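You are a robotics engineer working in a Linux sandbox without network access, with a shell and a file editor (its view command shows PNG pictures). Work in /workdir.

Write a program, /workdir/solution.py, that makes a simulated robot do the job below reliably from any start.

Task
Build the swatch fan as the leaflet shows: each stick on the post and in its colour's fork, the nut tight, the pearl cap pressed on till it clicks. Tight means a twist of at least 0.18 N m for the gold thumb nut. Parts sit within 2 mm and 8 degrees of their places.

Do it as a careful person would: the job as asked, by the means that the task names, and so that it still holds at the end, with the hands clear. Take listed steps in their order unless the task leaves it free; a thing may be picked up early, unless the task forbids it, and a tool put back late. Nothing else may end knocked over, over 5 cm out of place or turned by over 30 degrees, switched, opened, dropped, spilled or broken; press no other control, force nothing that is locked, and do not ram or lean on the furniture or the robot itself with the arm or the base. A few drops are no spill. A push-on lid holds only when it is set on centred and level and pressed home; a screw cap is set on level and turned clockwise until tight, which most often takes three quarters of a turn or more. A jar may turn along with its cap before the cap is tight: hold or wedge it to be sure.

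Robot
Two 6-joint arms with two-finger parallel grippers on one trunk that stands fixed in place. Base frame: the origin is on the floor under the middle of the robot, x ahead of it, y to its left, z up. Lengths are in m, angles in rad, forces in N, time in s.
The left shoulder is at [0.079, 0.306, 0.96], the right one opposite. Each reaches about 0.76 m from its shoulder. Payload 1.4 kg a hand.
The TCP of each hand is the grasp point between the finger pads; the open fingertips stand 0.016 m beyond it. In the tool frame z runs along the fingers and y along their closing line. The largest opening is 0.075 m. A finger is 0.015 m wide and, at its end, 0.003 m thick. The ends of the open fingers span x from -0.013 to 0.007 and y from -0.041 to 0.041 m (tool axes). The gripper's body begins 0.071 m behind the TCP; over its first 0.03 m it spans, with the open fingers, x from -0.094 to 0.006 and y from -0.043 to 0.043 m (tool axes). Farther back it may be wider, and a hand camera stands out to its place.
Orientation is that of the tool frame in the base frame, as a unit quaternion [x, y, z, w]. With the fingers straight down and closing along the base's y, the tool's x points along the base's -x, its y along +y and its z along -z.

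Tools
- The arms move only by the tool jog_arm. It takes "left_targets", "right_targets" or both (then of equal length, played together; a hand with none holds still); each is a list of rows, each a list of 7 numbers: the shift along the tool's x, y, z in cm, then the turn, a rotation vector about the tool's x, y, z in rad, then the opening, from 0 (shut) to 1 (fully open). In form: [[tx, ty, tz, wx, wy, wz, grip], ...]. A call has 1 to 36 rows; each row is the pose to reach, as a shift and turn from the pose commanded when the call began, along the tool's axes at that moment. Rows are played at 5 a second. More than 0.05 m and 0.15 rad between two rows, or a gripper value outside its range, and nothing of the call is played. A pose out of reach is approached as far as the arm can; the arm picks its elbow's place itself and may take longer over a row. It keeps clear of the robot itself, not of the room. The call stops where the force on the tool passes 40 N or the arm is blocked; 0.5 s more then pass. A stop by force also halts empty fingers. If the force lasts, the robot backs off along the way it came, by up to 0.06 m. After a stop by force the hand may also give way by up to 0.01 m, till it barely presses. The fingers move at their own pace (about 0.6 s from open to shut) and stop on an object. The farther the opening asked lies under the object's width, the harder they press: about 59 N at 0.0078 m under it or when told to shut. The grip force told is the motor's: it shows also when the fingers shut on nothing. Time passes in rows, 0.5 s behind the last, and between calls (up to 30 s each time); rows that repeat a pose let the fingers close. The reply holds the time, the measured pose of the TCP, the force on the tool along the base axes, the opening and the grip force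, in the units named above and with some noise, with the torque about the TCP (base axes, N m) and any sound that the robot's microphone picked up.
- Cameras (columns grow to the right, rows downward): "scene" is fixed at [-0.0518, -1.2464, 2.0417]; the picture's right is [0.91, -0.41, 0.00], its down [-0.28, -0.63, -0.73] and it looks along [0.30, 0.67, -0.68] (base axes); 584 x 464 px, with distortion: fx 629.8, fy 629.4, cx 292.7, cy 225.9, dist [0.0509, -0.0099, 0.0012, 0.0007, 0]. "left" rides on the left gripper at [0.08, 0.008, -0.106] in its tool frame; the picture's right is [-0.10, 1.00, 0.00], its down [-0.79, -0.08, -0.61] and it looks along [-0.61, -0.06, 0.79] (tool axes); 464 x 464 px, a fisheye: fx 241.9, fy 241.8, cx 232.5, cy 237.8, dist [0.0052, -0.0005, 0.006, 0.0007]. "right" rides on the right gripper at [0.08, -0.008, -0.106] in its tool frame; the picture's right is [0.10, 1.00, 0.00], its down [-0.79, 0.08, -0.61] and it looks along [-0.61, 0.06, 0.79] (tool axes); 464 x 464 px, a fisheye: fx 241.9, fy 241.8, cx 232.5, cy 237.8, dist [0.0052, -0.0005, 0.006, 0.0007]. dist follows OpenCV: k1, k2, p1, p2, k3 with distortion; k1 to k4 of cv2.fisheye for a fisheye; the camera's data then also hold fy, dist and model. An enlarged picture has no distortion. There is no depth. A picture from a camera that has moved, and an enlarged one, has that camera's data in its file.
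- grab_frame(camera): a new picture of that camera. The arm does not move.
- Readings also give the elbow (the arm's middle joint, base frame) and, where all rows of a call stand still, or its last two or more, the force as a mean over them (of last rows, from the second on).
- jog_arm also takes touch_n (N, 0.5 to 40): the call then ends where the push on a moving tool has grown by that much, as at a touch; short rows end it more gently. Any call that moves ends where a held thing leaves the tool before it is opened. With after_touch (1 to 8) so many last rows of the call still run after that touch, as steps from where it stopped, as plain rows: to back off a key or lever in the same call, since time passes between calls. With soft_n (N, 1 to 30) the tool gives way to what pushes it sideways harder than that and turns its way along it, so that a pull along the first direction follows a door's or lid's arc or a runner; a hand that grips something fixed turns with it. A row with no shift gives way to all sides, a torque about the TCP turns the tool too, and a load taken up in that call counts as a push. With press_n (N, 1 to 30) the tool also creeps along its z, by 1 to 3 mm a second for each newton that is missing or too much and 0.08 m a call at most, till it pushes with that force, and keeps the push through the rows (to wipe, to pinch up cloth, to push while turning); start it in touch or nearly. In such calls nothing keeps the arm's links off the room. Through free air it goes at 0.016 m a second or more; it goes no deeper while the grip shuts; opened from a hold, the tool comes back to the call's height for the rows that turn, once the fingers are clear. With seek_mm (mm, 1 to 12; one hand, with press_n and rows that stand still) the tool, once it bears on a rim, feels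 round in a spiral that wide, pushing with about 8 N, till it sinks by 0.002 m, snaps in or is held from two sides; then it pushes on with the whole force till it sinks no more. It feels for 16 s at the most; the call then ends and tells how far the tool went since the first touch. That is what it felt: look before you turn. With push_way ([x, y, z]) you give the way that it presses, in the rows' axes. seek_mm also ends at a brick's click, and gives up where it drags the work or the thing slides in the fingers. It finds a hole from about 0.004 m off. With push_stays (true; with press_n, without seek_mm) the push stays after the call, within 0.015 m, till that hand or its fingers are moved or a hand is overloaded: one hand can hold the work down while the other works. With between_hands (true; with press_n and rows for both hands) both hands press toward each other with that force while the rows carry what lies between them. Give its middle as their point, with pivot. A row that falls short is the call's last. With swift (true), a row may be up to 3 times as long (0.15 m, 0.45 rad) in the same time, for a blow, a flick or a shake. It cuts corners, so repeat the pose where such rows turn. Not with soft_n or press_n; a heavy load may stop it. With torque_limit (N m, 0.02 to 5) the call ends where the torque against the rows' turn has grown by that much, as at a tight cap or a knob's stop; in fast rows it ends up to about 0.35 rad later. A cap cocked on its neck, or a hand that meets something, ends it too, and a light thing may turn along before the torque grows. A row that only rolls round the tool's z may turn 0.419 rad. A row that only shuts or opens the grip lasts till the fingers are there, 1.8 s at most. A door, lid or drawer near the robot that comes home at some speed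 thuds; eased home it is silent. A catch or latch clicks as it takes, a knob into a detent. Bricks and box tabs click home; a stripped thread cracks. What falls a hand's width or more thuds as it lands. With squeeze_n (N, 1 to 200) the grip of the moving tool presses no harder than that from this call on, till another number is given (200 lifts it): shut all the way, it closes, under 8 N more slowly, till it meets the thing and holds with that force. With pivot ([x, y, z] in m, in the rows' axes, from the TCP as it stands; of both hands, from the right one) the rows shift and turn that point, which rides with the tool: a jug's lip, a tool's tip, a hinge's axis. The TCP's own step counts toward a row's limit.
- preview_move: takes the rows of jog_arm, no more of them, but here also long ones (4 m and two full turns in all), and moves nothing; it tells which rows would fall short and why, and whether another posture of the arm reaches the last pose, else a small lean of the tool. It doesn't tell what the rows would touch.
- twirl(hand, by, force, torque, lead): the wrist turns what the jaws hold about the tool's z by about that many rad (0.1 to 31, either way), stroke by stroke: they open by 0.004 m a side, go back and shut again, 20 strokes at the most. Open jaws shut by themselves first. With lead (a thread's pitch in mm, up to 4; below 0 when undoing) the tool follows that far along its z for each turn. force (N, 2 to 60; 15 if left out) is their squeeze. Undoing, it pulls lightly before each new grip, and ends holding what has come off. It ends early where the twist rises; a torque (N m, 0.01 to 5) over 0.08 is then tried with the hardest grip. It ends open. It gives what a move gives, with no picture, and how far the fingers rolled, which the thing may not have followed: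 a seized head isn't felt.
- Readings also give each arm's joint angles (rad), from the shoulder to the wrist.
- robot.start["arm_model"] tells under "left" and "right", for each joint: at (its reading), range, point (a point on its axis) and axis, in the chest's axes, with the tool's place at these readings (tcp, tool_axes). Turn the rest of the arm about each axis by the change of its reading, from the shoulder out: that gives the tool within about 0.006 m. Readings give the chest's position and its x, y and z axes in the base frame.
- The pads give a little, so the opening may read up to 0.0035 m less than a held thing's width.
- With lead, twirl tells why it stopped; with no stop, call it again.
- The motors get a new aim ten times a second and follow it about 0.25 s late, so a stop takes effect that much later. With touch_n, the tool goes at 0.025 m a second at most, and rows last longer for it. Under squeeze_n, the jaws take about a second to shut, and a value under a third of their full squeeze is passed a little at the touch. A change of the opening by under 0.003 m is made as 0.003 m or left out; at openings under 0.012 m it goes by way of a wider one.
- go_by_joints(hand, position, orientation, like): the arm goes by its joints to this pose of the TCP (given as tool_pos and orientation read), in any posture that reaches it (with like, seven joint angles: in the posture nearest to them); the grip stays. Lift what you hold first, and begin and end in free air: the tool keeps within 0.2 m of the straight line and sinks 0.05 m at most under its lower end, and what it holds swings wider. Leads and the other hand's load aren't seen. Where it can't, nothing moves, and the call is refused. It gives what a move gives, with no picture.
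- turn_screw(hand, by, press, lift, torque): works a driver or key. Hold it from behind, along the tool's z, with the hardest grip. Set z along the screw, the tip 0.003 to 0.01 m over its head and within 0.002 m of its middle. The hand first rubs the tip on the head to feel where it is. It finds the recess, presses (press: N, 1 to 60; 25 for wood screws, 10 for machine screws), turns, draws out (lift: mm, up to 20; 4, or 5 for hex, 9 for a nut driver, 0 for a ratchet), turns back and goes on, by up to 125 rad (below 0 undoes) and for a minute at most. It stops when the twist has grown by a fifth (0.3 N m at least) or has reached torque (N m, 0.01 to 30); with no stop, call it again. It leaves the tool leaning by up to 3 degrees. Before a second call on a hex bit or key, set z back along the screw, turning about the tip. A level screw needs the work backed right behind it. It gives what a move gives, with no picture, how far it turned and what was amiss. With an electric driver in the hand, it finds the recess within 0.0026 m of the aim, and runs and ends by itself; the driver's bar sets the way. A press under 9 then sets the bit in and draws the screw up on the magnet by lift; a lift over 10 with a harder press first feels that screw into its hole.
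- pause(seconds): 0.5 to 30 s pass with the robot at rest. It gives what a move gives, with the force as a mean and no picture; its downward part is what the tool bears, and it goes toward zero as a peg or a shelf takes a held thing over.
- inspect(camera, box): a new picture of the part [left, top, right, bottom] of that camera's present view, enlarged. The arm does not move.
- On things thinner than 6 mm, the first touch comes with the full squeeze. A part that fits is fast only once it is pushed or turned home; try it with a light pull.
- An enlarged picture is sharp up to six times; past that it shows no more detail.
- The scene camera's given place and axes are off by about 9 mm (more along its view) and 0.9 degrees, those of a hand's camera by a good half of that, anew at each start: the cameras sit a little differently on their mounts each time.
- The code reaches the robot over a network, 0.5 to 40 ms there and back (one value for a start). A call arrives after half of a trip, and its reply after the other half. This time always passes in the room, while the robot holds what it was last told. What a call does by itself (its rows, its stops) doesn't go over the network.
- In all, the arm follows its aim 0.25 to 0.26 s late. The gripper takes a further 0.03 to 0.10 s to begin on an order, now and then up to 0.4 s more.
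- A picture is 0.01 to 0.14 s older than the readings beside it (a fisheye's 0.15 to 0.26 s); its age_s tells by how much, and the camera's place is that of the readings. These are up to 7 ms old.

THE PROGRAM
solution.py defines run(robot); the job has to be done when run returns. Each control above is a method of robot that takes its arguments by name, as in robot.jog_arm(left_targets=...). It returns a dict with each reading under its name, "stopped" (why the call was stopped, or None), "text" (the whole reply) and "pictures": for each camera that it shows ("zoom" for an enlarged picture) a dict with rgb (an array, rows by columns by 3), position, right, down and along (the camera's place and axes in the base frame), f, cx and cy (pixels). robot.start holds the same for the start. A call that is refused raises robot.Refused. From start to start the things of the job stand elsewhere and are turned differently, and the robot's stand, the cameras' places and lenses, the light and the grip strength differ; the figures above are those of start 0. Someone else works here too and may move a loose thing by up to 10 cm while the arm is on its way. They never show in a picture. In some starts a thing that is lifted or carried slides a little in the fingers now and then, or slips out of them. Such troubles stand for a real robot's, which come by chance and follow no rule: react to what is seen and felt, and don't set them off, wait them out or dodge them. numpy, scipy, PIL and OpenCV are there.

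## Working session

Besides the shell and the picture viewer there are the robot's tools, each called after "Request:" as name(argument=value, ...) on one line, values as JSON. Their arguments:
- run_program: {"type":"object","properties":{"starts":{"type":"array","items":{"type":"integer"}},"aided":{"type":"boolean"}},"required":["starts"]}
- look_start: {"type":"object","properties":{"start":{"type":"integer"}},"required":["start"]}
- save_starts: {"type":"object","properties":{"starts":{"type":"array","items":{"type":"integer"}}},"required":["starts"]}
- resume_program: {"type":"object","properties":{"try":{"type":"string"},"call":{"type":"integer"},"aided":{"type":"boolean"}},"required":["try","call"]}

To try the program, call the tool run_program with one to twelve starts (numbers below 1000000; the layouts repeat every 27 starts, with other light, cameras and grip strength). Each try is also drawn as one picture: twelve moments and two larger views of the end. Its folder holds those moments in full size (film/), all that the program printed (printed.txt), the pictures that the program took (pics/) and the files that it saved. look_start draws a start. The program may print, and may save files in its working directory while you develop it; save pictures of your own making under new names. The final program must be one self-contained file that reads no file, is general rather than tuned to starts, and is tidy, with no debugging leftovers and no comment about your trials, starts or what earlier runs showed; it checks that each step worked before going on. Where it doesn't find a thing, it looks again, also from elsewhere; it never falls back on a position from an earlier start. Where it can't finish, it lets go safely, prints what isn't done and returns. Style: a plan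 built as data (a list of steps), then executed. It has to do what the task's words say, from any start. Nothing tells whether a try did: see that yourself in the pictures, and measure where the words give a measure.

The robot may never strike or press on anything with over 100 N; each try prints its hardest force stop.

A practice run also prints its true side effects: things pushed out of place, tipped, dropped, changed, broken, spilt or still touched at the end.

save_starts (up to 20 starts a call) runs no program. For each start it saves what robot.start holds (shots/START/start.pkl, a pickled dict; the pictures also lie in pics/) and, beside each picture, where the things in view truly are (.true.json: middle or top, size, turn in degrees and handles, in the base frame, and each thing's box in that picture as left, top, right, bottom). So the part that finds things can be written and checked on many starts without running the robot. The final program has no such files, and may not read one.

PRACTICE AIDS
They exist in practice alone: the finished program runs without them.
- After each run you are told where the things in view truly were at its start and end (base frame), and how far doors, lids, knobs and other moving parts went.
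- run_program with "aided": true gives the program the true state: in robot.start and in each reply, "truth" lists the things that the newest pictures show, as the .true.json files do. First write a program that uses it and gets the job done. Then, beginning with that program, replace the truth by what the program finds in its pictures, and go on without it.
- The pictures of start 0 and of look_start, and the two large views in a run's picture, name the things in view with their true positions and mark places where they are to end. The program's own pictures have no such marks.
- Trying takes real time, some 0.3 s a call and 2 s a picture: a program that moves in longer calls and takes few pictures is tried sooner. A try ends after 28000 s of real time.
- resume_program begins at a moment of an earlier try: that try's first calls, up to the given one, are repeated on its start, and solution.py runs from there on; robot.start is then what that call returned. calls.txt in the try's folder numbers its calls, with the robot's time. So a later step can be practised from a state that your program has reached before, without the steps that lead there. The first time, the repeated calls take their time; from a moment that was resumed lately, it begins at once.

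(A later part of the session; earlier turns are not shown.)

Request:
run_program(starts=[1])

```text
start 1: the program ran to its end; ended at 1 s after 7 calls; force stops 0; side effects: none; picture: runs/005_start1/film.png
truly, at the start (base frame, m): swatch fan stand middle [0.538, -0.029, 0.778], turned -98.0 degrees; red swatch stick middle [0.534, 0.17, 0.762], turned -88.0 degrees; orange swatch stick middle [0.571, -0.312, 0.762], turned -111.0 degrees; yellow swatch stick middle [0.531, 0.25, 0.762], turned -88.0 degrees; green swatch stick middle [0.585, -0.275, 0.762], turned -111.0 degrees; teal swatch stick middle [0.536, 0.13, 0.762], turned -88.0 degrees; blue swatch stick middle [0.543, -0.387, 0.762], turned -111.0 degrees; purple swatch stick middle [0.529, 0.29, 0.762], turned -88.0 degrees; pink swatch stick middle [0.557, -0.349, 0.762], turned -111.0 degrees; white swatch stick middle [0.599, -0.237, 0.762], turned -111.0 degrees; black swatch stick middle [0.533, 0.21, 0.762], turned -88.0 degrees; hub cover middle [0.62, -0.193, 0.744], turned 75.0 degrees; gold thumb nut middle [0.48, -0.264, 0.754], turned 14.0 degrees; pearl cap middle [0.438, -0.352, 0.757], turned 173.0 degrees; stick board middle [0.541, 0.21, 0.75], turned -88.0 degrees; black powder jar middle [0.596, -0.54, 0.761], turned -90.0 degrees
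truly, at the end (base frame, m): swatch fan stand middle [0.538, -0.029, 0.778], turned -98.0 degrees; red swatch stick middle [0.534, 0.17, 0.762], turned -88.0 degrees; orange swatch stick middle [0.571, -0.312, 0.762], turned -111.0 degrees; yellow swatch stick middle [0.531, 0.25, 0.762], turned -88.0 degrees; green swatch stick middle [0.585, -0.275, 0.762], turned -111.0 degrees; teal swatch stick middle [0.536, 0.13, 0.762], turned -88.0 degrees; blue swatch stick middle [0.543, -0.387, 0.762], turned -111.0 degrees; purple swatch stick middle [0.529, 0.29, 0.762], turned -88.0 degrees; pink swatch stick middle [0.557, -0.349, 0.762], turned -111.0 degrees; white swatch stick middle [0.599, -0.237, 0.762], turned -111.0 degrees; black swatch stick middle [0.533, 0.21, 0.762], turned -88.0 degrees; hub cover middle [0.62, -0.193, 0.744], turned 75.0 degrees; gold thumb nut middle [0.48, -0.264, 0.754], turned 14.0 degrees; pearl cap middle [0.438, -0.352, 0.757], turned 173.0 degrees; stick board middle [0.541, 0.21, 0.75], turned -88.0 degrees; black powder jar middle [0.596, -0.54, 0.761], turned -90.0 degrees
z0 {'position': array([ 0.0631, -0.4629,  1.6756]), 'right': array([ 0.7355, -0.6776,  0.    ]), 'down': array([-0.584 , -0.6338, -0.5072]), 'along': array([ 0.3437,  0.373 , -0.8618]), 'f': 2059.8, 'cx': 25.3, 'cy': 1049.4, 'age_s': 0.074} (462, 584, 3) ['stopped', 'text', '4.69 times; it has an f, cx and cy of its own', 'pictures']
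z1 {'position': array([ 0.0631, -0.4629,  1.6756]), 'right': array([ 0.7355, -0.6776,  0.    ]), 'down': array([-0.584 , -0.6338, -0.5072]), 'along': array([ 0.3437,  0.373 , -0.8618]), 'f': 2047.9, 'cx': -295.5, 'cy': 951.5, 'age_s': 0.087} (462, 584, 3) ['stopped', 'text', '4.67 times; it has an f, cx and cy of its own', 'pictures']
z2 {'position': array([ 0.0631, -0.4629,  1.6756]), 'right': array([ 0.7355, -0.6776,  0.    ]), 'down': array([-0.584 , -0.6338, -0.5072]), 'along': array([ 0.3437,  0.373 , -0.8618]), 'f': 2041.1, 'cx': 72.9, 'cy': 767.7, 'age_s': 0.09} (462, 584, 3) ['stopped', 'text', '4.65 times; it has an f, cx and cy of its own', 'pictures']
z3 {'position': array([ 0.0631, -0.4629,  1.6756]), 'right': array([ 0.7355, -0.6776,  0.    ]), 'down': array([-0.584 , -0.6338, -0.5072]), 'along': array([ 0.3437,  0.373 , -0.8618]), 'f': 1851.6, 'cx': -199.0, 'cy': 570.9, 'age_s': 0.093} (462, 584, 3) ['stopped', 'text', '4.22 times; it has an f, cx and cy of its own', 'pictures']
z4 {'position': array([ 0.0631, -0.4629,  1.6756]), 'right': array([ 0.7355, -0.6776,  0.    ]), 'down': array([-0.584 , -0.6338, -0.5072]), 'along': array([ 0.3437,  0.373 , -0.8618]), 'f': 2134.5, 'cx': 135.2, 'cy': 369.1, 'age_s': 0.097} (462, 584, 3) ['stopped', 'text', '4.86 times; it has an f, cx and cy of its own', 'pictures']
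z5 {'position': array([ 0.0631, -0.4629,  1.6756]), 'right': array([ 0.7355, -0.6776,  0.    ]), 'down': array([-0.584 , -0.6338, -0.5072]), 'along': array([ 0.3437,  0.373 , -0.8618]), 'f': 1695.6, 'cx': -176.7, 'cy': 80.7, 'age_s': 0.11} (462, 584, 3) ['stopped', 'text', '3.86 times; it has an f, cx and cy of its own', 'pictures']
z6 {'position': array([ 0.0631, -0.4629,  1.6756]), 'right': array([ 0.7355, -0.6776,  0.    ]), 'down': array([-0.584 , -0.6338, -0.5072]), 'along': array([ 0.3437,  0.373 , -0.8618]), 'f': 2392.5, 'cx': 442.7, 'cy': 657.7, 'age_s': 0.046} (462, 584, 3) ['stopped', 'text', '5.45 times; it has an f, cx and cy of its own', 'pictures']
5.45 times; it has an f, cx and cy of its own
```

View /workdir/runs/004_start8/pics/000_scene.png

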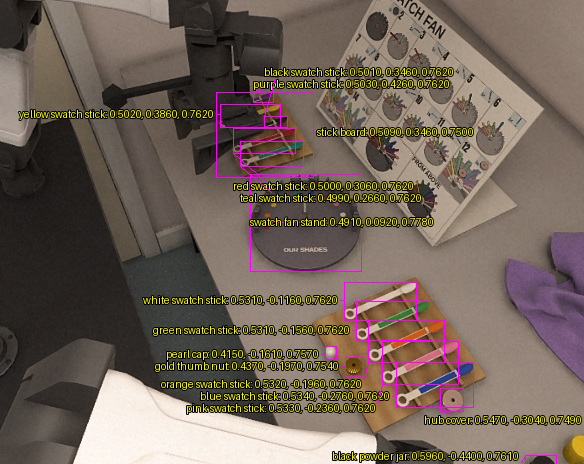

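```bash
cd /workdir; mkdir -p tools; cat > tools/mont.py <<'EOF'
import sys,cv2,numpy as np
def mont(files,cols,out,scale=1.0):
    ims=[cv2.imread(f) if isinstance(f,str) else f for f in files]
    ims=[cv2.resize(i,None,fx=scale,fy=scale,interpolation=cv2.INTER_CUBIC if scale>1 else cv2.INTER_AREA) for i in ims]
    h=max(i.shape[0] for i in ims); w=max(i.shape[1] for i in ims)
    rows=(len(ims)+cols-1)//cols
    m=np.zeros((rows*h,cols*w,3),np.uint8)
    for k,i in enumerate(ims):
        r,c=divmod(k,cols); m[r*h:r*h+i.shape[0],c*w:c*w+i.shape[1]]=i
        if isinstance(files[k],str): cv2.putText(m,files[k].split('/')[-1][:-4],(c*w+3,r*h+14),0,0.5,(0,255,255),1)
    cv2.imwrite(out,m)
if __name__=='__main__':
    mont(sys.argv[3:],int(sys.argv[1]),'/workdir/m.png',float(sys.argv[2]))
EOF
python3 tools/mont.py 2 1.5 runs/005_start1/z[0-3].png; cp m.png m1.png;  python3 tools/mont.py 2 1.5 runs/005_start1/z[4-6].png
```

```text
(no output)
```

View /workdir/m1.png

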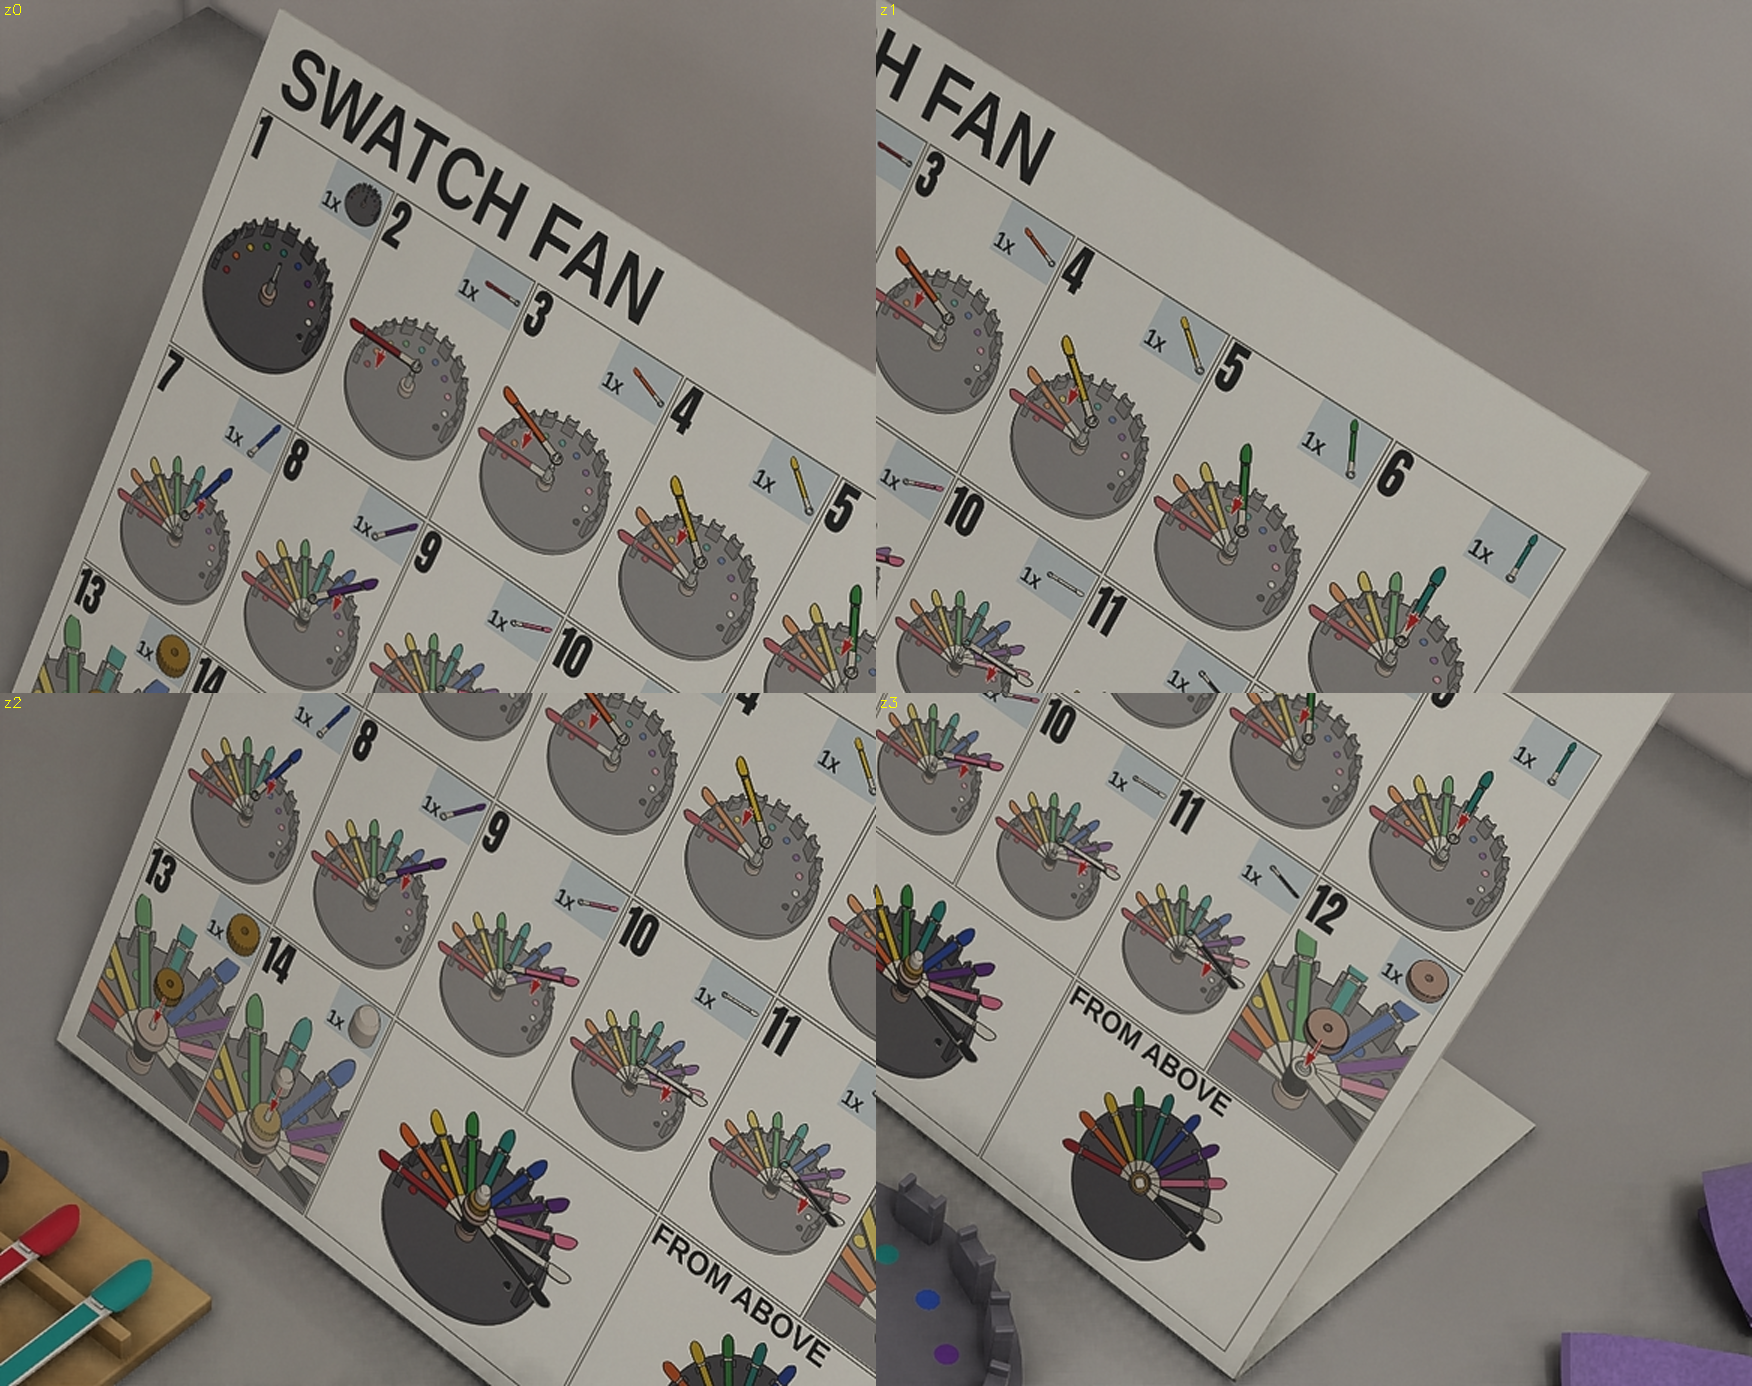

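View /workdir/m.png

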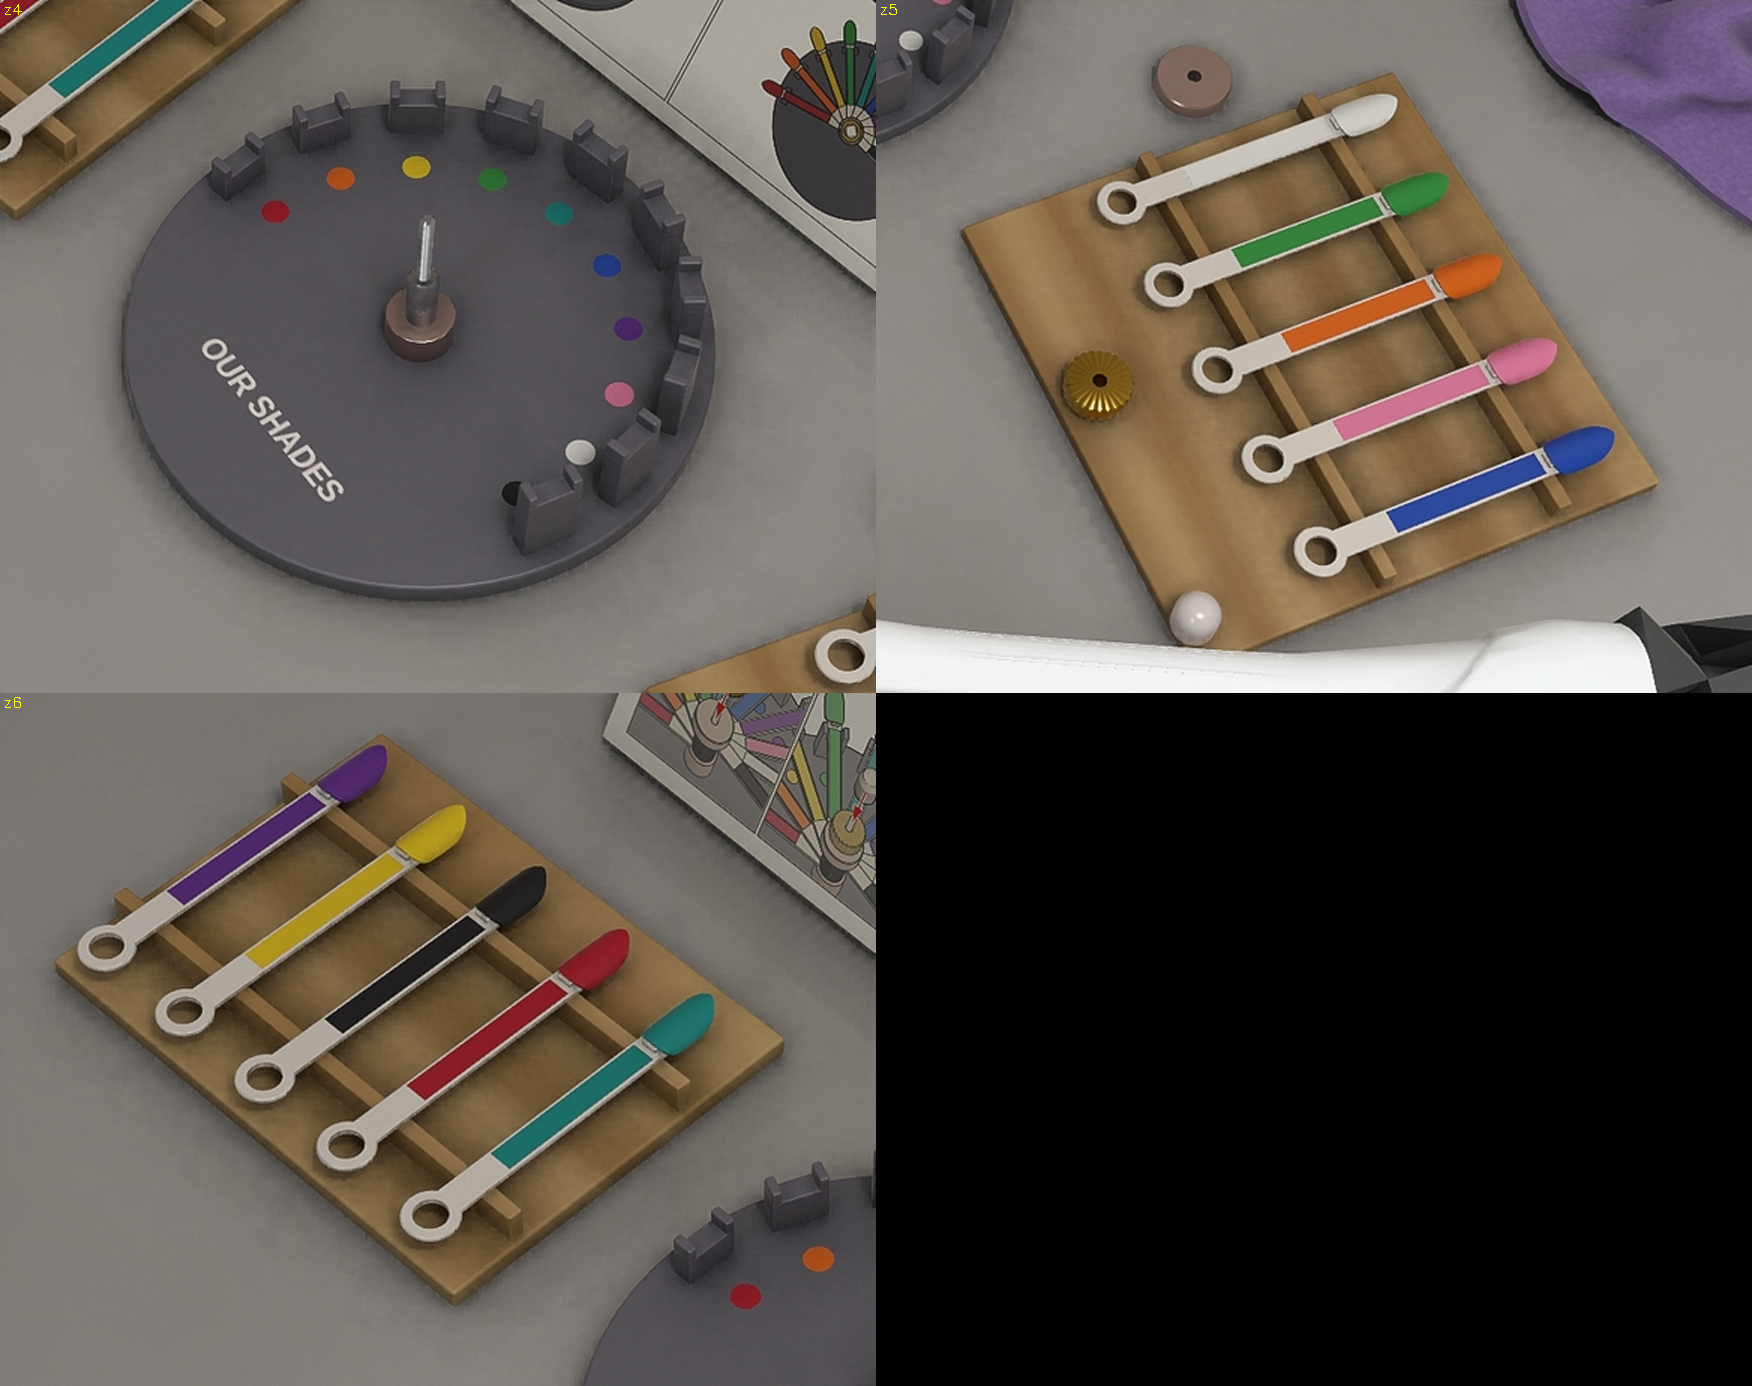

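Request:
run_program(starts=[1], aided=true)

```text
start 1: the program ran to its end; ended at 52 s after 70 calls; force stops 0; side effects: none; picture: runs/006_start1/film.png
truly, at the start (base frame, m): swatch fan stand middle [0.538, -0.029, 0.778], turned -98.0 degrees; red swatch stick middle [0.534, 0.17, 0.762], turned -88.0 degrees; orange swatch stick middle [0.571, -0.312, 0.762], turned -111.0 degrees; yellow swatch stick middle [0.531, 0.25, 0.762], turned -88.0 degrees; green swatch stick middle [0.585, -0.275, 0.762], turned -111.0 degrees; teal swatch stick middle [0.536, 0.13, 0.762], turned -88.0 degrees; blue swatch stick middle [0.543, -0.387, 0.762], turned -111.0 degrees; purple swatch stick middle [0.529, 0.29, 0.762], turned -88.0 degrees; pink swatch stick middle [0.557, -0.349, 0.762], turned -111.0 degrees; white swatch stick middle [0.599, -0.237, 0.762], turned -111.0 degrees; black swatch stick middle [0.533, 0.21, 0.762], turned -88.0 degrees; hub cover middle [0.62, -0.193, 0.744], turned 75.0 degrees; gold thumb nut middle [0.48, -0.264, 0.754], turned 14.0 degrees; pearl cap middle [0.438, -0.352, 0.757], turned 173.0 degrees; stick board middle [0.541, 0.21, 0.75], turned -88.0 degrees; black powder jar middle [0.596, -0.54, 0.761], turned -90.0 degrees
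truly, at the end (base frame, m): swatch fan stand middle [0.538, -0.029, 0.778], turned -98.0 degrees; red swatch stick middle [0.534, 0.17, 0.762], turned -88.0 degrees; orange swatch stick middle [0.571, -0.312, 0.762], turned -111.0 degrees; yellow swatch stick middle [0.531, 0.25, 0.762], turned -88.0 degrees; green swatch stick middle [0.585, -0.275, 0.762], turned -111.0 degrees; teal swatch stick middle [0.536, 0.13, 0.762], turned -88.0 degrees; blue swatch stick middle [0.543, -0.387, 0.762], turned -111.0 degrees; purple swatch stick middle [0.529, 0.29, 0.762], turned -88.0 degrees; pink swatch stick middle [0.557, -0.349, 0.762], turned -111.0 degrees; white swatch stick middle [0.599, -0.237, 0.762], turned -111.0 degrees; black swatch stick middle [0.533, 0.21, 0.762], turned -88.0 degrees; hub cover middle [0.62, -0.193, 0.744], turned 75.0 degrees; gold thumb nut middle [0.48, -0.264, 0.754], turned 14.0 degrees; pearl cap middle [0.438, -0.352, 0.757], turned 173.0 degrees; stick board middle [0.541, 0.21, 0.75], turned -88.0 degrees; nut and stick board middle [0.555, -0.306, 0.75], turned -111.0 degrees
-0.7 -0.1] [-0.   -0.11 -0.11] [-0.3, 0.3, -0.2] [0.168, 1.248, 0.0, 0.599, 1.311, 1.571, 0.166] 35.5
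1 -1 [ 2.1 -0.8  2.3] [-0.12 -0.57 -0.  ] [2.9, -1.1, 0.5] [0.168, 1.248, 0.0, 0.59, 1.309, 1.571, 0.166] 36.2
1 -1 [ 0.5 -0.7  0.7] [-0.    0.   -0.11] [-0.2, 0.5, 0.5] [0.169, 1.25, 0.0, 0.583, 1.314, 1.571, 0.166] 37.0
1 -1 [0.4 0.1 0.9] [-0.12 -0.23  0.  ] [-1.6, 0.3, 0.5] [0.169, 1.25, 0.0, 0.581, 1.314, 1.571, 0.166] 37.7
1 -1 [ 0.2 -1.   0.2] [0. 0. 0.] [-1.7, 0.2, 0.0] [0.171, 1.25, 0.0, 0.578, 1.314, 1.571, 0.168] 38.5
1 -1 [ 0.  -1.1  0.5] [0. 0. 0.] [-3.3, -0.1, 0.2] [0.173, 1.251, 0.0, 0.572, 1.319, 1.571, 0.169] 39.2
1 -1 [ 0.1 -1.   0. ] [-0.   -0.11 -0.  ] [0.0, 0.2, -0.2] [0.175, 1.251, 0.0, 0.574, 1.318, 1.571, 0.171] 40.0
2 1 [-0.2  0.1 -0.1] [0.   0.11 0.  ] [0.4, 0.2, 0.3] [0.175, 1.251, 0.0, 0.574, 1.318, 1.571, 0.171] 40.7
2 1 [-1.5  0.  -0.9] [ 0.12  0.34 -0.  ] [0.1, -0.5, 0.2] [0.175, 1.251, 0.0, 0.579, 1.318, 1.571, 0.171] 41.5
2 1 [1.4 0.  2.8] [-0.12 -0.34  0.  ] [-1.1, -0.1, -0.5] [0.175, 1.253, 0.0, 0.562, 1.328, 1.571, 0.171] 42.2
2 1 [ 1.6 -0.8  2.3] [-0.   -0.34 -0.  ] [3.5, -0.1, 0.4] [0.175, 1.255, 0.0, 0.548, 1.333, 1.571, 0.171] 43.0
2 1 [-0.9  0.7 -0.4] [0.   0.23 0.  ] [-0.5, -0.5, -1.2] [0.175, 1.257, 0.0, 0.548, 1.339, 1.571, 0.171] 43.7
2 1 [ 0.1 -0.1  0.1] [0. 0. 0.] [0.4, 0.2, 0.6] [0.175, 1.257, 0.0, 0.548, 1.337, 1.571, 0.171] 44.5
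2 1 [-0.7 -0.1  0.1] [ 0.    0.23 -0.  ] [-0.6, -0.4, -0.4] [0.175, 1.257, 0.0, 0.548, 1.34, 1.571, 0.171] 45.2
2 1 [ 1.5 -0.4  3.6] [-0.   -0.46  0.  ] [3.3, -0.8, -0.3] [0.175, 1.257, 0.0, 0.531, 1.351, 1.571, 0.171] 46.2
2 -1 [-1.5  0.7 -1.7] [0.   0.46 0.  ] [1.1, -0.3, 0.3] [0.175, 1.258, 0.0, 0.536, 1.351, 1.571, 0.171] 46.9
2 -1 [-0.2  0.1  0. ] [ 0.11  0.11 -0.  ] [0.2, 0.0, 0.0] [0.175, 1.258, 0.0, 0.536, 1.351, 1.571, 0.171] 47.7
2 -1 [ 0.7 -0.3 -0.4] [-0.12 -0.23  0.  ] [-1.3, -0.1, -0.1] [0.175, 1.264, 0.0, 0.527, 1.354, 1.571, 0.171] 48.4
2 -1 [ 0.  -0.1  0.1] [0. 0. 0.] [-0.7, 0.3, 0.2] [0.175, 1.264, 0.0, 0.527, 1.353, 1.571, 0.171] 49.2
2 -1 [-2.4  0.1 -3.8] [ 0.12  0.57 -0.  ] [-4.1, 0.9, 0.6] [0.175, 1.262, 0.0, 0.548, 1.344, 1.571, 0.171] 50.1
2 -1 [ 2.2 -0.4  0.5] [-0.12 -0.46  0.  ] [-2.2, -0.5, 0.5] [0.175, 1.264, 0.0, 0.541, 1.342, 1.571, 0.171] 50.9
2 -1 [0.2 0.2 0.1] [0. 0. 0.] [-0.3, -0.1, -0.1] [0.175, 1.264, 0.0, 0.541, 1.34, 1.571, 0.171] 51.6
2 -1 [-1.1  0.1 -2. ] [ 0.12  0.23 -0.  ] [1.3, -0.2, -0.5] [0.175, 1.262, 0.0, 0.552, 1.335, 1.571, 0.171] 52.4
```

```bash
cd /workdir; cat runs/006_start1/printed.txt | cut -c1-420; ls runs/006_start1 runs/006_start1/pics; python3 tools/mont.py 3 1.25 runs/006_start1/a?.png
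```

```text
move right [ 0.5  -0.03  0.92] err mm [-21.1 -69.9  15.6] deg [ 3.67 -7.23  0.  ] F [-1.9, -0.1, -2.2] None t 3.0 real 3.5 []
time: 3.0
left_tool_pos: [0.2889, 0.4168, 0.9707]
left_orientation: [-0.001, 1.0, 0.009, -0.005]
left_ft_force: [0.4, -0.5, -0.3]
left_wrist_torque: [0.02, 0.03, -0.03]
left_gripper_width: 0.075
left_finger_force: 0.0
left_joint angles: [-0.394, 0.098, 0.0, 1.763, 1.285, 1.59, -0.391]
left_elbow: [0.102, 0.318, 1.223]
right_tool_pos: [0.4789, -0.0999, 0.9356]
right_orientation: [0.0, 0.997, 0.032, 0.063]
right_ft_force: [-1.9, -0.1, -2.2]
right_wrist_torque: [0.09, -0.21, 0.03]
right_gripper_width: 0.075
right_finger_force: 0.1
right_joint angles: [0.405, 0.88, 0.0, 0.73, 1.393, 1.562, 0.405]
right_elbow: [0.265, -0.2121, 1.128]
right hand out of reach, approached as far as the arm can: row 12 (row 12: joint 4 at its end (1 is at the shoulder); short by 0.018 m and 0.0 rad)
right joints allow a turn about the tool's z of: [1.571, -0.175]
chest position: [-0.0001, 0.0001, 0.96]
chest axes: [[1.0, 0.0001, 0.0], [-0.0001, 1.0, 0.0], [0.0, 0.0, 1.0]]
move right [ 0.5  -0.03  0.92] err mm [-17.2 -66.1   9.1] deg [ 3.44 -7.34  0.  ] F [-4.9, -1.6, -2.1] None t 3.7 real 0.83 []
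move right [ 0.5  -0.03  0.92] err mm [-16.  -63.4   9.9] deg [ 3.67 -7.57  0.11] F [-0.9, 0.0, -0.5] None t 4.5 real 0.81 []
move right [ 0.5  -0.03  0.92] err mm [-18.4 -62.4   7.8] deg [ 3.44 -7.22  0.11] F [0.6, 0.2, 0.0] None t 5.2 real 0.74 []
move right [ 0.5  -0.03  0.92] err mm [-19.4 -59.9   6.8] deg [ 3.44 -7.11  0.11] F [-1.5, -0.6, -0.8] None t 6.0 real 1.42 []
1.4972586631774902 taken
a0 {'position': array([ 0.3893, -0.1034,  1.0217]), 'right': array([-0.1041,  0.9934,  0.0488]), 'down': array([0.7062, 0.0393, 0.707 ]), 'along': array([ 0.7004,  0.108 , -0.7056]), 'f': 241.9, 'cx': 232.5, 'cy': 237.8, 'fy': 241.8, 'dist': array([ 0.0052, -0.0005,  0.006 ,  0.0007]), 'model': 'fisheye', 'age_s': 0.229} (464, 464, 3)
0.9947564601898193
a1 {'position': array([ 0.3893, -0.1034,  1.0217]), 'right': array([-0.1041,  0.9934,  0.0488]), 'down': array([0.7062, 0.0393, 0.707 ]), 'along': array([ 0.7004,  0.108 , -0.7056]), 'f': 491.6, 'cx': 238.3, 'cy': 252.1, 'age_s': 0.245} (464, 464, 3)
move right [ 0.55 -0.03  0.85] err mm [-60.9 -54.   61.4] deg [ 3.32 -7.22 -0.11] F [-0.9, -1.0, -1.5] None t 7.4 real 1.28 []
move right [ 0.55 -0.03  0.85] err mm [-60.6 -53.1  61.2] deg [ 3.44 -7.34 -0.11] F [-0.9, -0.1, -1.1] None t 8.1 real 0.86 []
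a2 {'position': array([ 0.3978, -0.0963,  1.0054]), 'right': array([-0.1007,  0.9937,  0.0482]), 'down': array([0.7028, 0.0368, 0.7104]), 'along': array([ 0.7042,  0.1055, -0.7021]), 'f': 241.9, 'cx': 232.5, 'cy': 237.8, 'fy': 241.8, 'dist': array([ 0.0052, -0.0005,  0.006 ,  0.0007]), 'model': 'fisheye', 'age_s': 0.253} (464, 464, 3)
a3 {'position': array([ 0.3978, -0.0963,  1.0054]), 'right': array([-0.1007,  0.9937,  0.0482]), 'down': array([0.7028, 0.0368, 0.7104]), 'along': array([ 0.7042,  0.1055, -0.7021]), 'f': 491.6, 'cx': 238.3, 'cy': 252.1, 'age_s': 0.256} (464, 464, 3)
move right [ 0.59 -0.03  0.85] err mm [-95.8 -50.2  59.8] deg [ 3.9  -8.14  0.  ] F [-2.8, 0.5, -1.8] None t 9.5 real 1.25 []
move right [ 0.59 -0.03  0.85] err mm [-92.7 -48.9  55.5] deg [ 4.01 -8.26  0.  ] F [-2.7, -0.2, -2.1] None t 10.2 real 0.77 []
a4 {'position': array([ 0.4038, -0.0929,  0.9983]), 'right': array([-0.1026,  0.9933,  0.0546]), 'down': array([0.6901, 0.0315, 0.7231]), 'along': array([ 0.7164,  0.1119, -0.6886]), 'f': 241.9, 'cx': 232.5, 'cy': 237.8, 'fy': 241.8, 'dist': array([ 0.0052, -0.0005,  0.006 ,  0.0007]), 'model': 'fisheye', 'age_s': 0.253} (464, 464, 3)
a5 {'position': array([ 0.4038, -0.0929,  0.9984]), 'right': array([-0.1026,  0.9933,  0.0546]), 'down': array([0.6901, 0.0315, 0.7231]), 'along': array([ 0.7164,  0.1119, -0.6886]), 'f': 574.0, 'cx': 239.7, 'cy': 458.3, 'age_s': 0.256} (464, 464, 3)
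move left [0.53 0.21 0.88] err mm [-11.9  12.6   5.2] deg [-0.11 -0.57 -0.11] F [-3.3, 1.5, -1.2] None t 12.9 real 2.26 []
move left [0.53 0.21 0.88] err mm [-10.6  11.3   3.9] deg [-0.11 -0.69 -0.11] F [-1.0, 0.3, -0.7] None t 13.7 real 0.87 []
a6 {'position': array([0.4386, 0.2297, 0.9902]), 'right': array([ 0.0964,  0.9953, -0.0011]), 'down': array([ 0.7802, -0.0749,  0.6209]), 'along': array([ 0.618 , -0.0607, -0.7839]), 'f': 241.9, 'cx': 232.5, 'cy': 237.8, 'fy': 241.8, 'dist': array([ 0.0052, -0.0005,  0.006 ,  0.0007]), 'model': 'fisheye', 'age_s': 0.164} (464, 464, 3)
move left [0.53 0.21 0.8 ] err mm [-1.5 -0.6  0.1] deg [0.   0.   0.34] F [-3.2, 1.4, -0.7] None t 15.0 real 1.4 []
move left [0.53 0.21 0.8 ] err mm [ 1.2 -0.6 -1.1] deg [0.   0.11 0.  ] F [-1.2, 1.0, 0.1] None t 15.7 real 0.82 []
a7 {'position': array([0.4519, 0.2178, 0.906 ]), 'right': array([9.570e-02, 9.955e-01, 1.000e-04]), 'down': array([ 0.7891, -0.0759,  0.6095]), 'along': array([ 0.6067, -0.0583, -0.7928]), 'f': 241.9, 'cx': 232.5, 'cy': 237.8, 'fy': 241.8, 'dist': array([ 0.0052, -0.0005,  0.006 ,  0.0007]), 'model': 'fisheye', 'age_s': 0.185} (464, 464, 3)
a8 {'position': array([0.452 , 0.2178, 0.906 ]), 'right': array([9.560e-02, 9.955e-01, 1.000e-04]), 'down': array([ 0.7886, -0.0758,  0.6102]), 'along': array([ 0.6074, -0.0583, -0.7923]), 'f': 491.6, 'cx': 238.3, 'cy': 252.1, 'age_s': 0.189} (464, 464, 3)
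[{'name': 'swatch fan stand', 'centre': [0.538, -0.029, 0.778], 'size': [0.204, 0.204, 0.076], 'yaw': -98.0, 'tilt': 0, 'foot_top_z': [0.74, 0.816]}, {'name': 'red swatch stick', 'centre': [0.534, 0.17, 0.762], 'size': [0.02, 0.134, 0.005], 'yaw': -88.0, 'tilt': 0, 'foot_top_z': [0.76, 0.765]}, {'name': 'orange swatch stick', 'centre': [0.571, -0.312, 0.762], 'size': [0.02, 0.134, 0.005], 'yaw': -111.0, 'tilt': 0, 'f
0 1 [-4.3  0.5 -4.4] [ 0.23  0.92 -0.  ] [1.4, 0.7, 0.9] [0.175, 1.257, 0.0, 0.583, 1.319, 1.571, 0.175] 16.6
0 1 [-1.9  0.8 -0.2] [-0.    0.11  0.  ] [-3.2, 0.7, -1.1] [0.173, 1.243, 0.0, 0.613, 1.307, 1.571, 0.175] 17.5
0 1 [-0.9 -0.7  0.2] [0.   0.11 0.  ] [-2.8, 0.8, -0.5] [0.175, 1.234, 0.0, 0.63, 1.299, 1.571, 0.175] 18.2
0 1 [0.5 0.1 0.5] [-0.   -0.11 -0.  ] [0.0, -0.5, 0.7] [0.175, 1.232, 0.0, 0.632, 1.297, 1.571, 0.175] 19.0
0 1 [-2.4  0.5 -0.3] [-0.    0.   -0.11] [0.2, -0.1, 0.5] [0.175, 1.22, 0.0, 0.66, 1.285, 1.571, 0.175] 19.7
0 1 [-0.1  0.  -0.1] [0.   0.11 0.  ] [0.7, 0.0, -0.5] [0.175, 1.22, 0.0, 0.66, 1.285, 1.571, 0.175] 20.5
0 1 [-1.  -0.6  0. ] [0. 0. 0.] [4.3, -1.1, 0.3] [0.176, 1.204, 0.0, 0.688, 1.269, 1.571, 0.175] 21.2
0 1 [-1.8  0.2  0.6] [0. 0. 0.] [1.2, 0.0, 0.0] [0.176, 1.192, 0.0, 0.709, 1.262, 1.571, 0.175] 22.0
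0 -1 [ 2.8 -0.3  2.3] [-0.12 -0.69 -0.  ] [1.3, 0.2, 0.2] [0.176, 1.192, 0.0, 0.698, 1.262, 1.571, 0.175] 22.7
0 -1 [ 1.6 -0.4  1.7] [-0.11 -0.23  0.  ] [-1.1, 0.2, -0.2] [0.176, 1.196, 0.0, 0.686, 1.267, 1.571, 0.175] 23.5
0 -1 [ 0.8 -0.4  0.6] [-0.   -0.11 -0.  ] [-1.1, 0.5, -0.2] [0.176, 1.196, 0.0, 0.682, 1.267, 1.571, 0.175] 24.2
0 -1 [ 2.5 -0.1  0.7] [-0.   -0.34 -0.  ] [-1.3, 0.7, -0.2] [0.176, 1.208, 0.0, 0.654, 1.279, 1.571, 0.175] 25.0
0 -1 [ 0.7 -0.9 -0.4] [ 0.    0.23 -0.11] [-4.1, 0.3, 0.7] [0.178, 1.223, 0.0, 0.625, 1.293, 1.571, 0.175] 25.7
0 -1 [ 1.4  0.4 -0.2] [-0.   -0.23  0.11] [-1.0, -0.5, 0.1] [0.176, 1.229, 0.0, 0.614, 1.297, 1.571, 0.175] 26.5
0 -1 [ 2.2 -0.9  0.7] [-0.   -0.23 -0.11] [3.3, -1.2, -0.2] [0.178, 1.246, 0.0, 0.578, 1.314, 1.571, 0.175] 27.2
0 -1 [-1.1  0.7 -1. ] [0.   0.46 0.11] [-0.8, 0.7, -0.7] [0.176, 1.248, 0.0, 0.578, 1.316, 1.571, 0.175] 28.0
1 1 [0.5 0.3 0.4] [0. 0. 0.] [-3.9, 0.7, -0.7] [0.176, 1.255, 0.0, 0.562, 1.326, 1.571, 0.175] 28.7
1 1 [0.9 0.8 0.2] [-0.   -0.23  0.11] [-1.2, 1.0, 0.2] [0.175, 1.255, 0.0, 0.562, 1.323, 1.571, 0.175] 29.5
1 1 [-0.5  0.7 -0.3] [0.   0.23 0.  ] [-0.1, -0.5, -0.9] [0.173, 1.255, 0.0, 0.564, 1.325, 1.571, 0.173] 30.2
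1 1 [-1.2  1.3 -1.1] [ 0.11  0.23 -0.  ] [2.3, -0.9, 0.0] [0.171, 1.253, 0.0, 0.571, 1.323, 1.571, 0.171] 31.0
1 1 [-1.1  1.6 -2. ] [0.   0.34 0.  ] [1.2, -0.2, -0.3] [0.168, 1.253, 0.0, 0.581, 1.319, 1.571, 0.168] 31.7
1 1 [-0.3  0.4 -0.8] [-0.    0.11  0.  ] [0.4, 0.0, 0.4] [0.168, 1.253, 0.0, 0.585, 1.318, 1.571, 0.168] 32.5
1 1 [-0.9  0.2 -0.7] [ 0.11  0.11 -0.  ] [0.0, -0.1, 0.0] [0.168, 1.253, 0.0, 0.586, 1.318, 1.571, 0.168] 33.2
1 1 [-0.7  1.6 -1.3] [-0.    0.23  0.  ] [1.0, -0.1, -0.3] [0.164, 1.248, 0.0, 0.604, 1.309, 1.571, 0.164] 34.0
1 -1 [ 0.4 -0.6  0.8] [ 0.   -0.11 -0.  ] [-1.0, -0.6, 0.6] [0.166, 1.248, 0.0, 0.6, 1.311, 1.571, 0.164] 34.7
1 -1 [ 0.3 -0.7 -0.1] [-0.   -0.11 -0.11] [-0.3, 0.3, -0.2] [0.168, 1.248, 0.0, 0.599, 1.311, 1.571, 0.166] 35.5
1 -1 [ 2.1 -0.8  2.3] [-0.12 -0.57 -0.  ] [2.9, -1.1, 0.5] [0.168, 1.248, 0.0, 0.59, 1.309, 1.571, 0.166] 36.2
1 -1 [ 0.5 -0.7  0.7] [-0.    0.   -0.11] [-0.2, 0.5, 0.5] [0.169, 1.25, 0.0, 0.583, 1.314, 1.571, 0.166] 37.0
1 -1 [0.4 0.1 0.9] [-0.12 -0.23  0.  ] [-1.6, 0.3, 0.5] [0.169, 1.25, 0.0, 0.581, 1.314, 1.571, 0.166] 37.7
1 -1 [ 0.2 -1.   0.2] [0. 0. 0.] [-1.7, 0.2, 0.0] [0.171, 1.25, 0.0, 0.578, 1.314, 1.571, 0.168] 38.5
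1 -1 [ 0.  -1.1  0.5] [0. 0. 0.] [-3.3, -0.1, 0.2] [0.173, 1.251, 0.0, 0.572, 1.319, 1.571, 0.169] 39.2
1 -1 [ 0.1 -1.   0. ] [-0.   -0.11 -0.  ] [0.0, 0.2, -0.2] [0.175, 1.251, 0.0, 0.574, 1.318, 1.571, 0.171] 40.0
2 1 [-0.2  0.1 -0.1] [0.   0.11 0.  ] [0.4, 0.2, 0.3] [0.175, 1.251, 0.0, 0.574, 1.318, 1.571, 0.171] 40.7
2 1 [-1.5  0.  -0.9] [ 0.12  0.34 -0.  ] [0.1, -0.5, 0.2] [0.175, 1.251, 0.0, 0.579, 1.318, 1.571, 0.171] 41.5
2 1 [1.4 0.  2.8] [-0.12 -0.34  0.  ] [-1.1, -0.1, -0.5] [0.175, 1.253, 0.0, 0.562, 1.328, 1.571, 0.171] 42.2
2 1 [ 1.6 -0.8  2.3] [-0.   -0.34 -0.  ] [3.5, -0.1, 0.4] [0.175, 1.255, 0.0, 0.548, 1.333, 1.571, 0.171] 43.0
2 1 [-0.9  0.7 -0.4] [0.   0.23 0.  ] [-0.5, -0.5, -1.2] [0.175, 1.257, 0.0, 0.548, 1.339, 1.571, 0.171] 43.7
2 1 [ 0.1 -0.1  0.1] [0. 0. 0.] [0.4, 0.2, 0.6] [0.175, 1.257, 0.0, 0.548, 1.337, 1.571, 0.171] 44.5
2 1 [-0.7 -0.1  0.1] [ 0.    0.23 -0.  ] [-0.6, -0.4, -0.4] [0.175, 1.257, 0.0, 0.548, 1.34, 1.571, 0.171] 45.2
2 1 [ 1.5 -0.4  3.6] [-0.   -0.46  0.  ] [3.3, -0.8, -0.3] [0.175, 1.257, 0.0, 0.531, 1.351, 1.571, 0.171] 46.2
2 -1 [-1.5  0.7 -1.7] [0.   0.46 0.  ] [1.1, -0.3, 0.3] [0.175, 1.258, 0.0, 0.536, 1.351, 1.571, 0.171] 46.9
2 -1 [-0.2  0.1  0. ] [ 0.11  0.11 -0.  ] [0.2, 0.0, 0.0] [0.175, 1.258, 0.0, 0.536, 1.351, 1.571, 0.171] 47.7
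2 -1 [ 0.7 -0.3 -0.4] [-0.12 -0.23  0.  ] [-1.3, -0.1, -0.1] [0.175, 1.264, 0.0, 0.527, 1.354, 1.571, 0.171] 48.4
2 -1 [ 0.  -0.1  0.1] [0. 0. 0.] [-0.7, 0.3, 0.2] [0.175, 1.264, 0.0, 0.527, 1.353, 1.571, 0.171] 49.2
2 -1 [-2.4  0.1 -3.8] [ 0.12  0.57 -0.  ] [-4.1, 0.9, 0.6] [0.175, 1.262, 0.0, 0.548, 1.344, 1.571, 0.171] 50.1
2 -1 [ 2.2 -0.4  0.5] [-0.12 -0.46  0.  ] [-2.2, -0.5, 0.5] [0.175, 1.264, 0.0, 0.541, 1.342, 1.571, 0.171] 50.9
2 -1 [0.2 0.2 0.1] [0. 0. 0.] [-0.3, -0.1, -0.1] [0.175, 1.264, 0.0, 0.541, 1.34, 1.571, 0.171] 51.6
2 -1 [-1.1  0.1 -2. ] [ 0.12  0.23 -0.  ] [1.3, -0.2, -0.5] [0.175, 1.262, 0.0, 0.552, 1.335, 1.571, 0.171] 52.4
runs/006_start1:
a0.pkl
a0.png
a1.pkl
a1.png
a2.pkl
a2.png
a3.pkl
a3.png
a4.pkl
a4.png
a5.pkl
a5.png
a6.pkl
a6.png
a7.pkl
a7.png
a8.pkl
a8.png
calls.txt
film
film.png
pics
printed.txt
solution.py

runs/006_start1/pics:
000_left.json
000_left.png
000_right.json
000_right.png
000_scene.json
000_scene.png
007_right.json
007_right.png
008_zoom.json
008_zoom.png
011_right.json
011_right.png
012_zoom.json
012_zoom.png
016_right.json
016_right.png
017_zoom.json
017_zoom.png
020_left.json
020_left.png
024_left.json
024_left.png
025_zoom.json
025_zoom.png
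```

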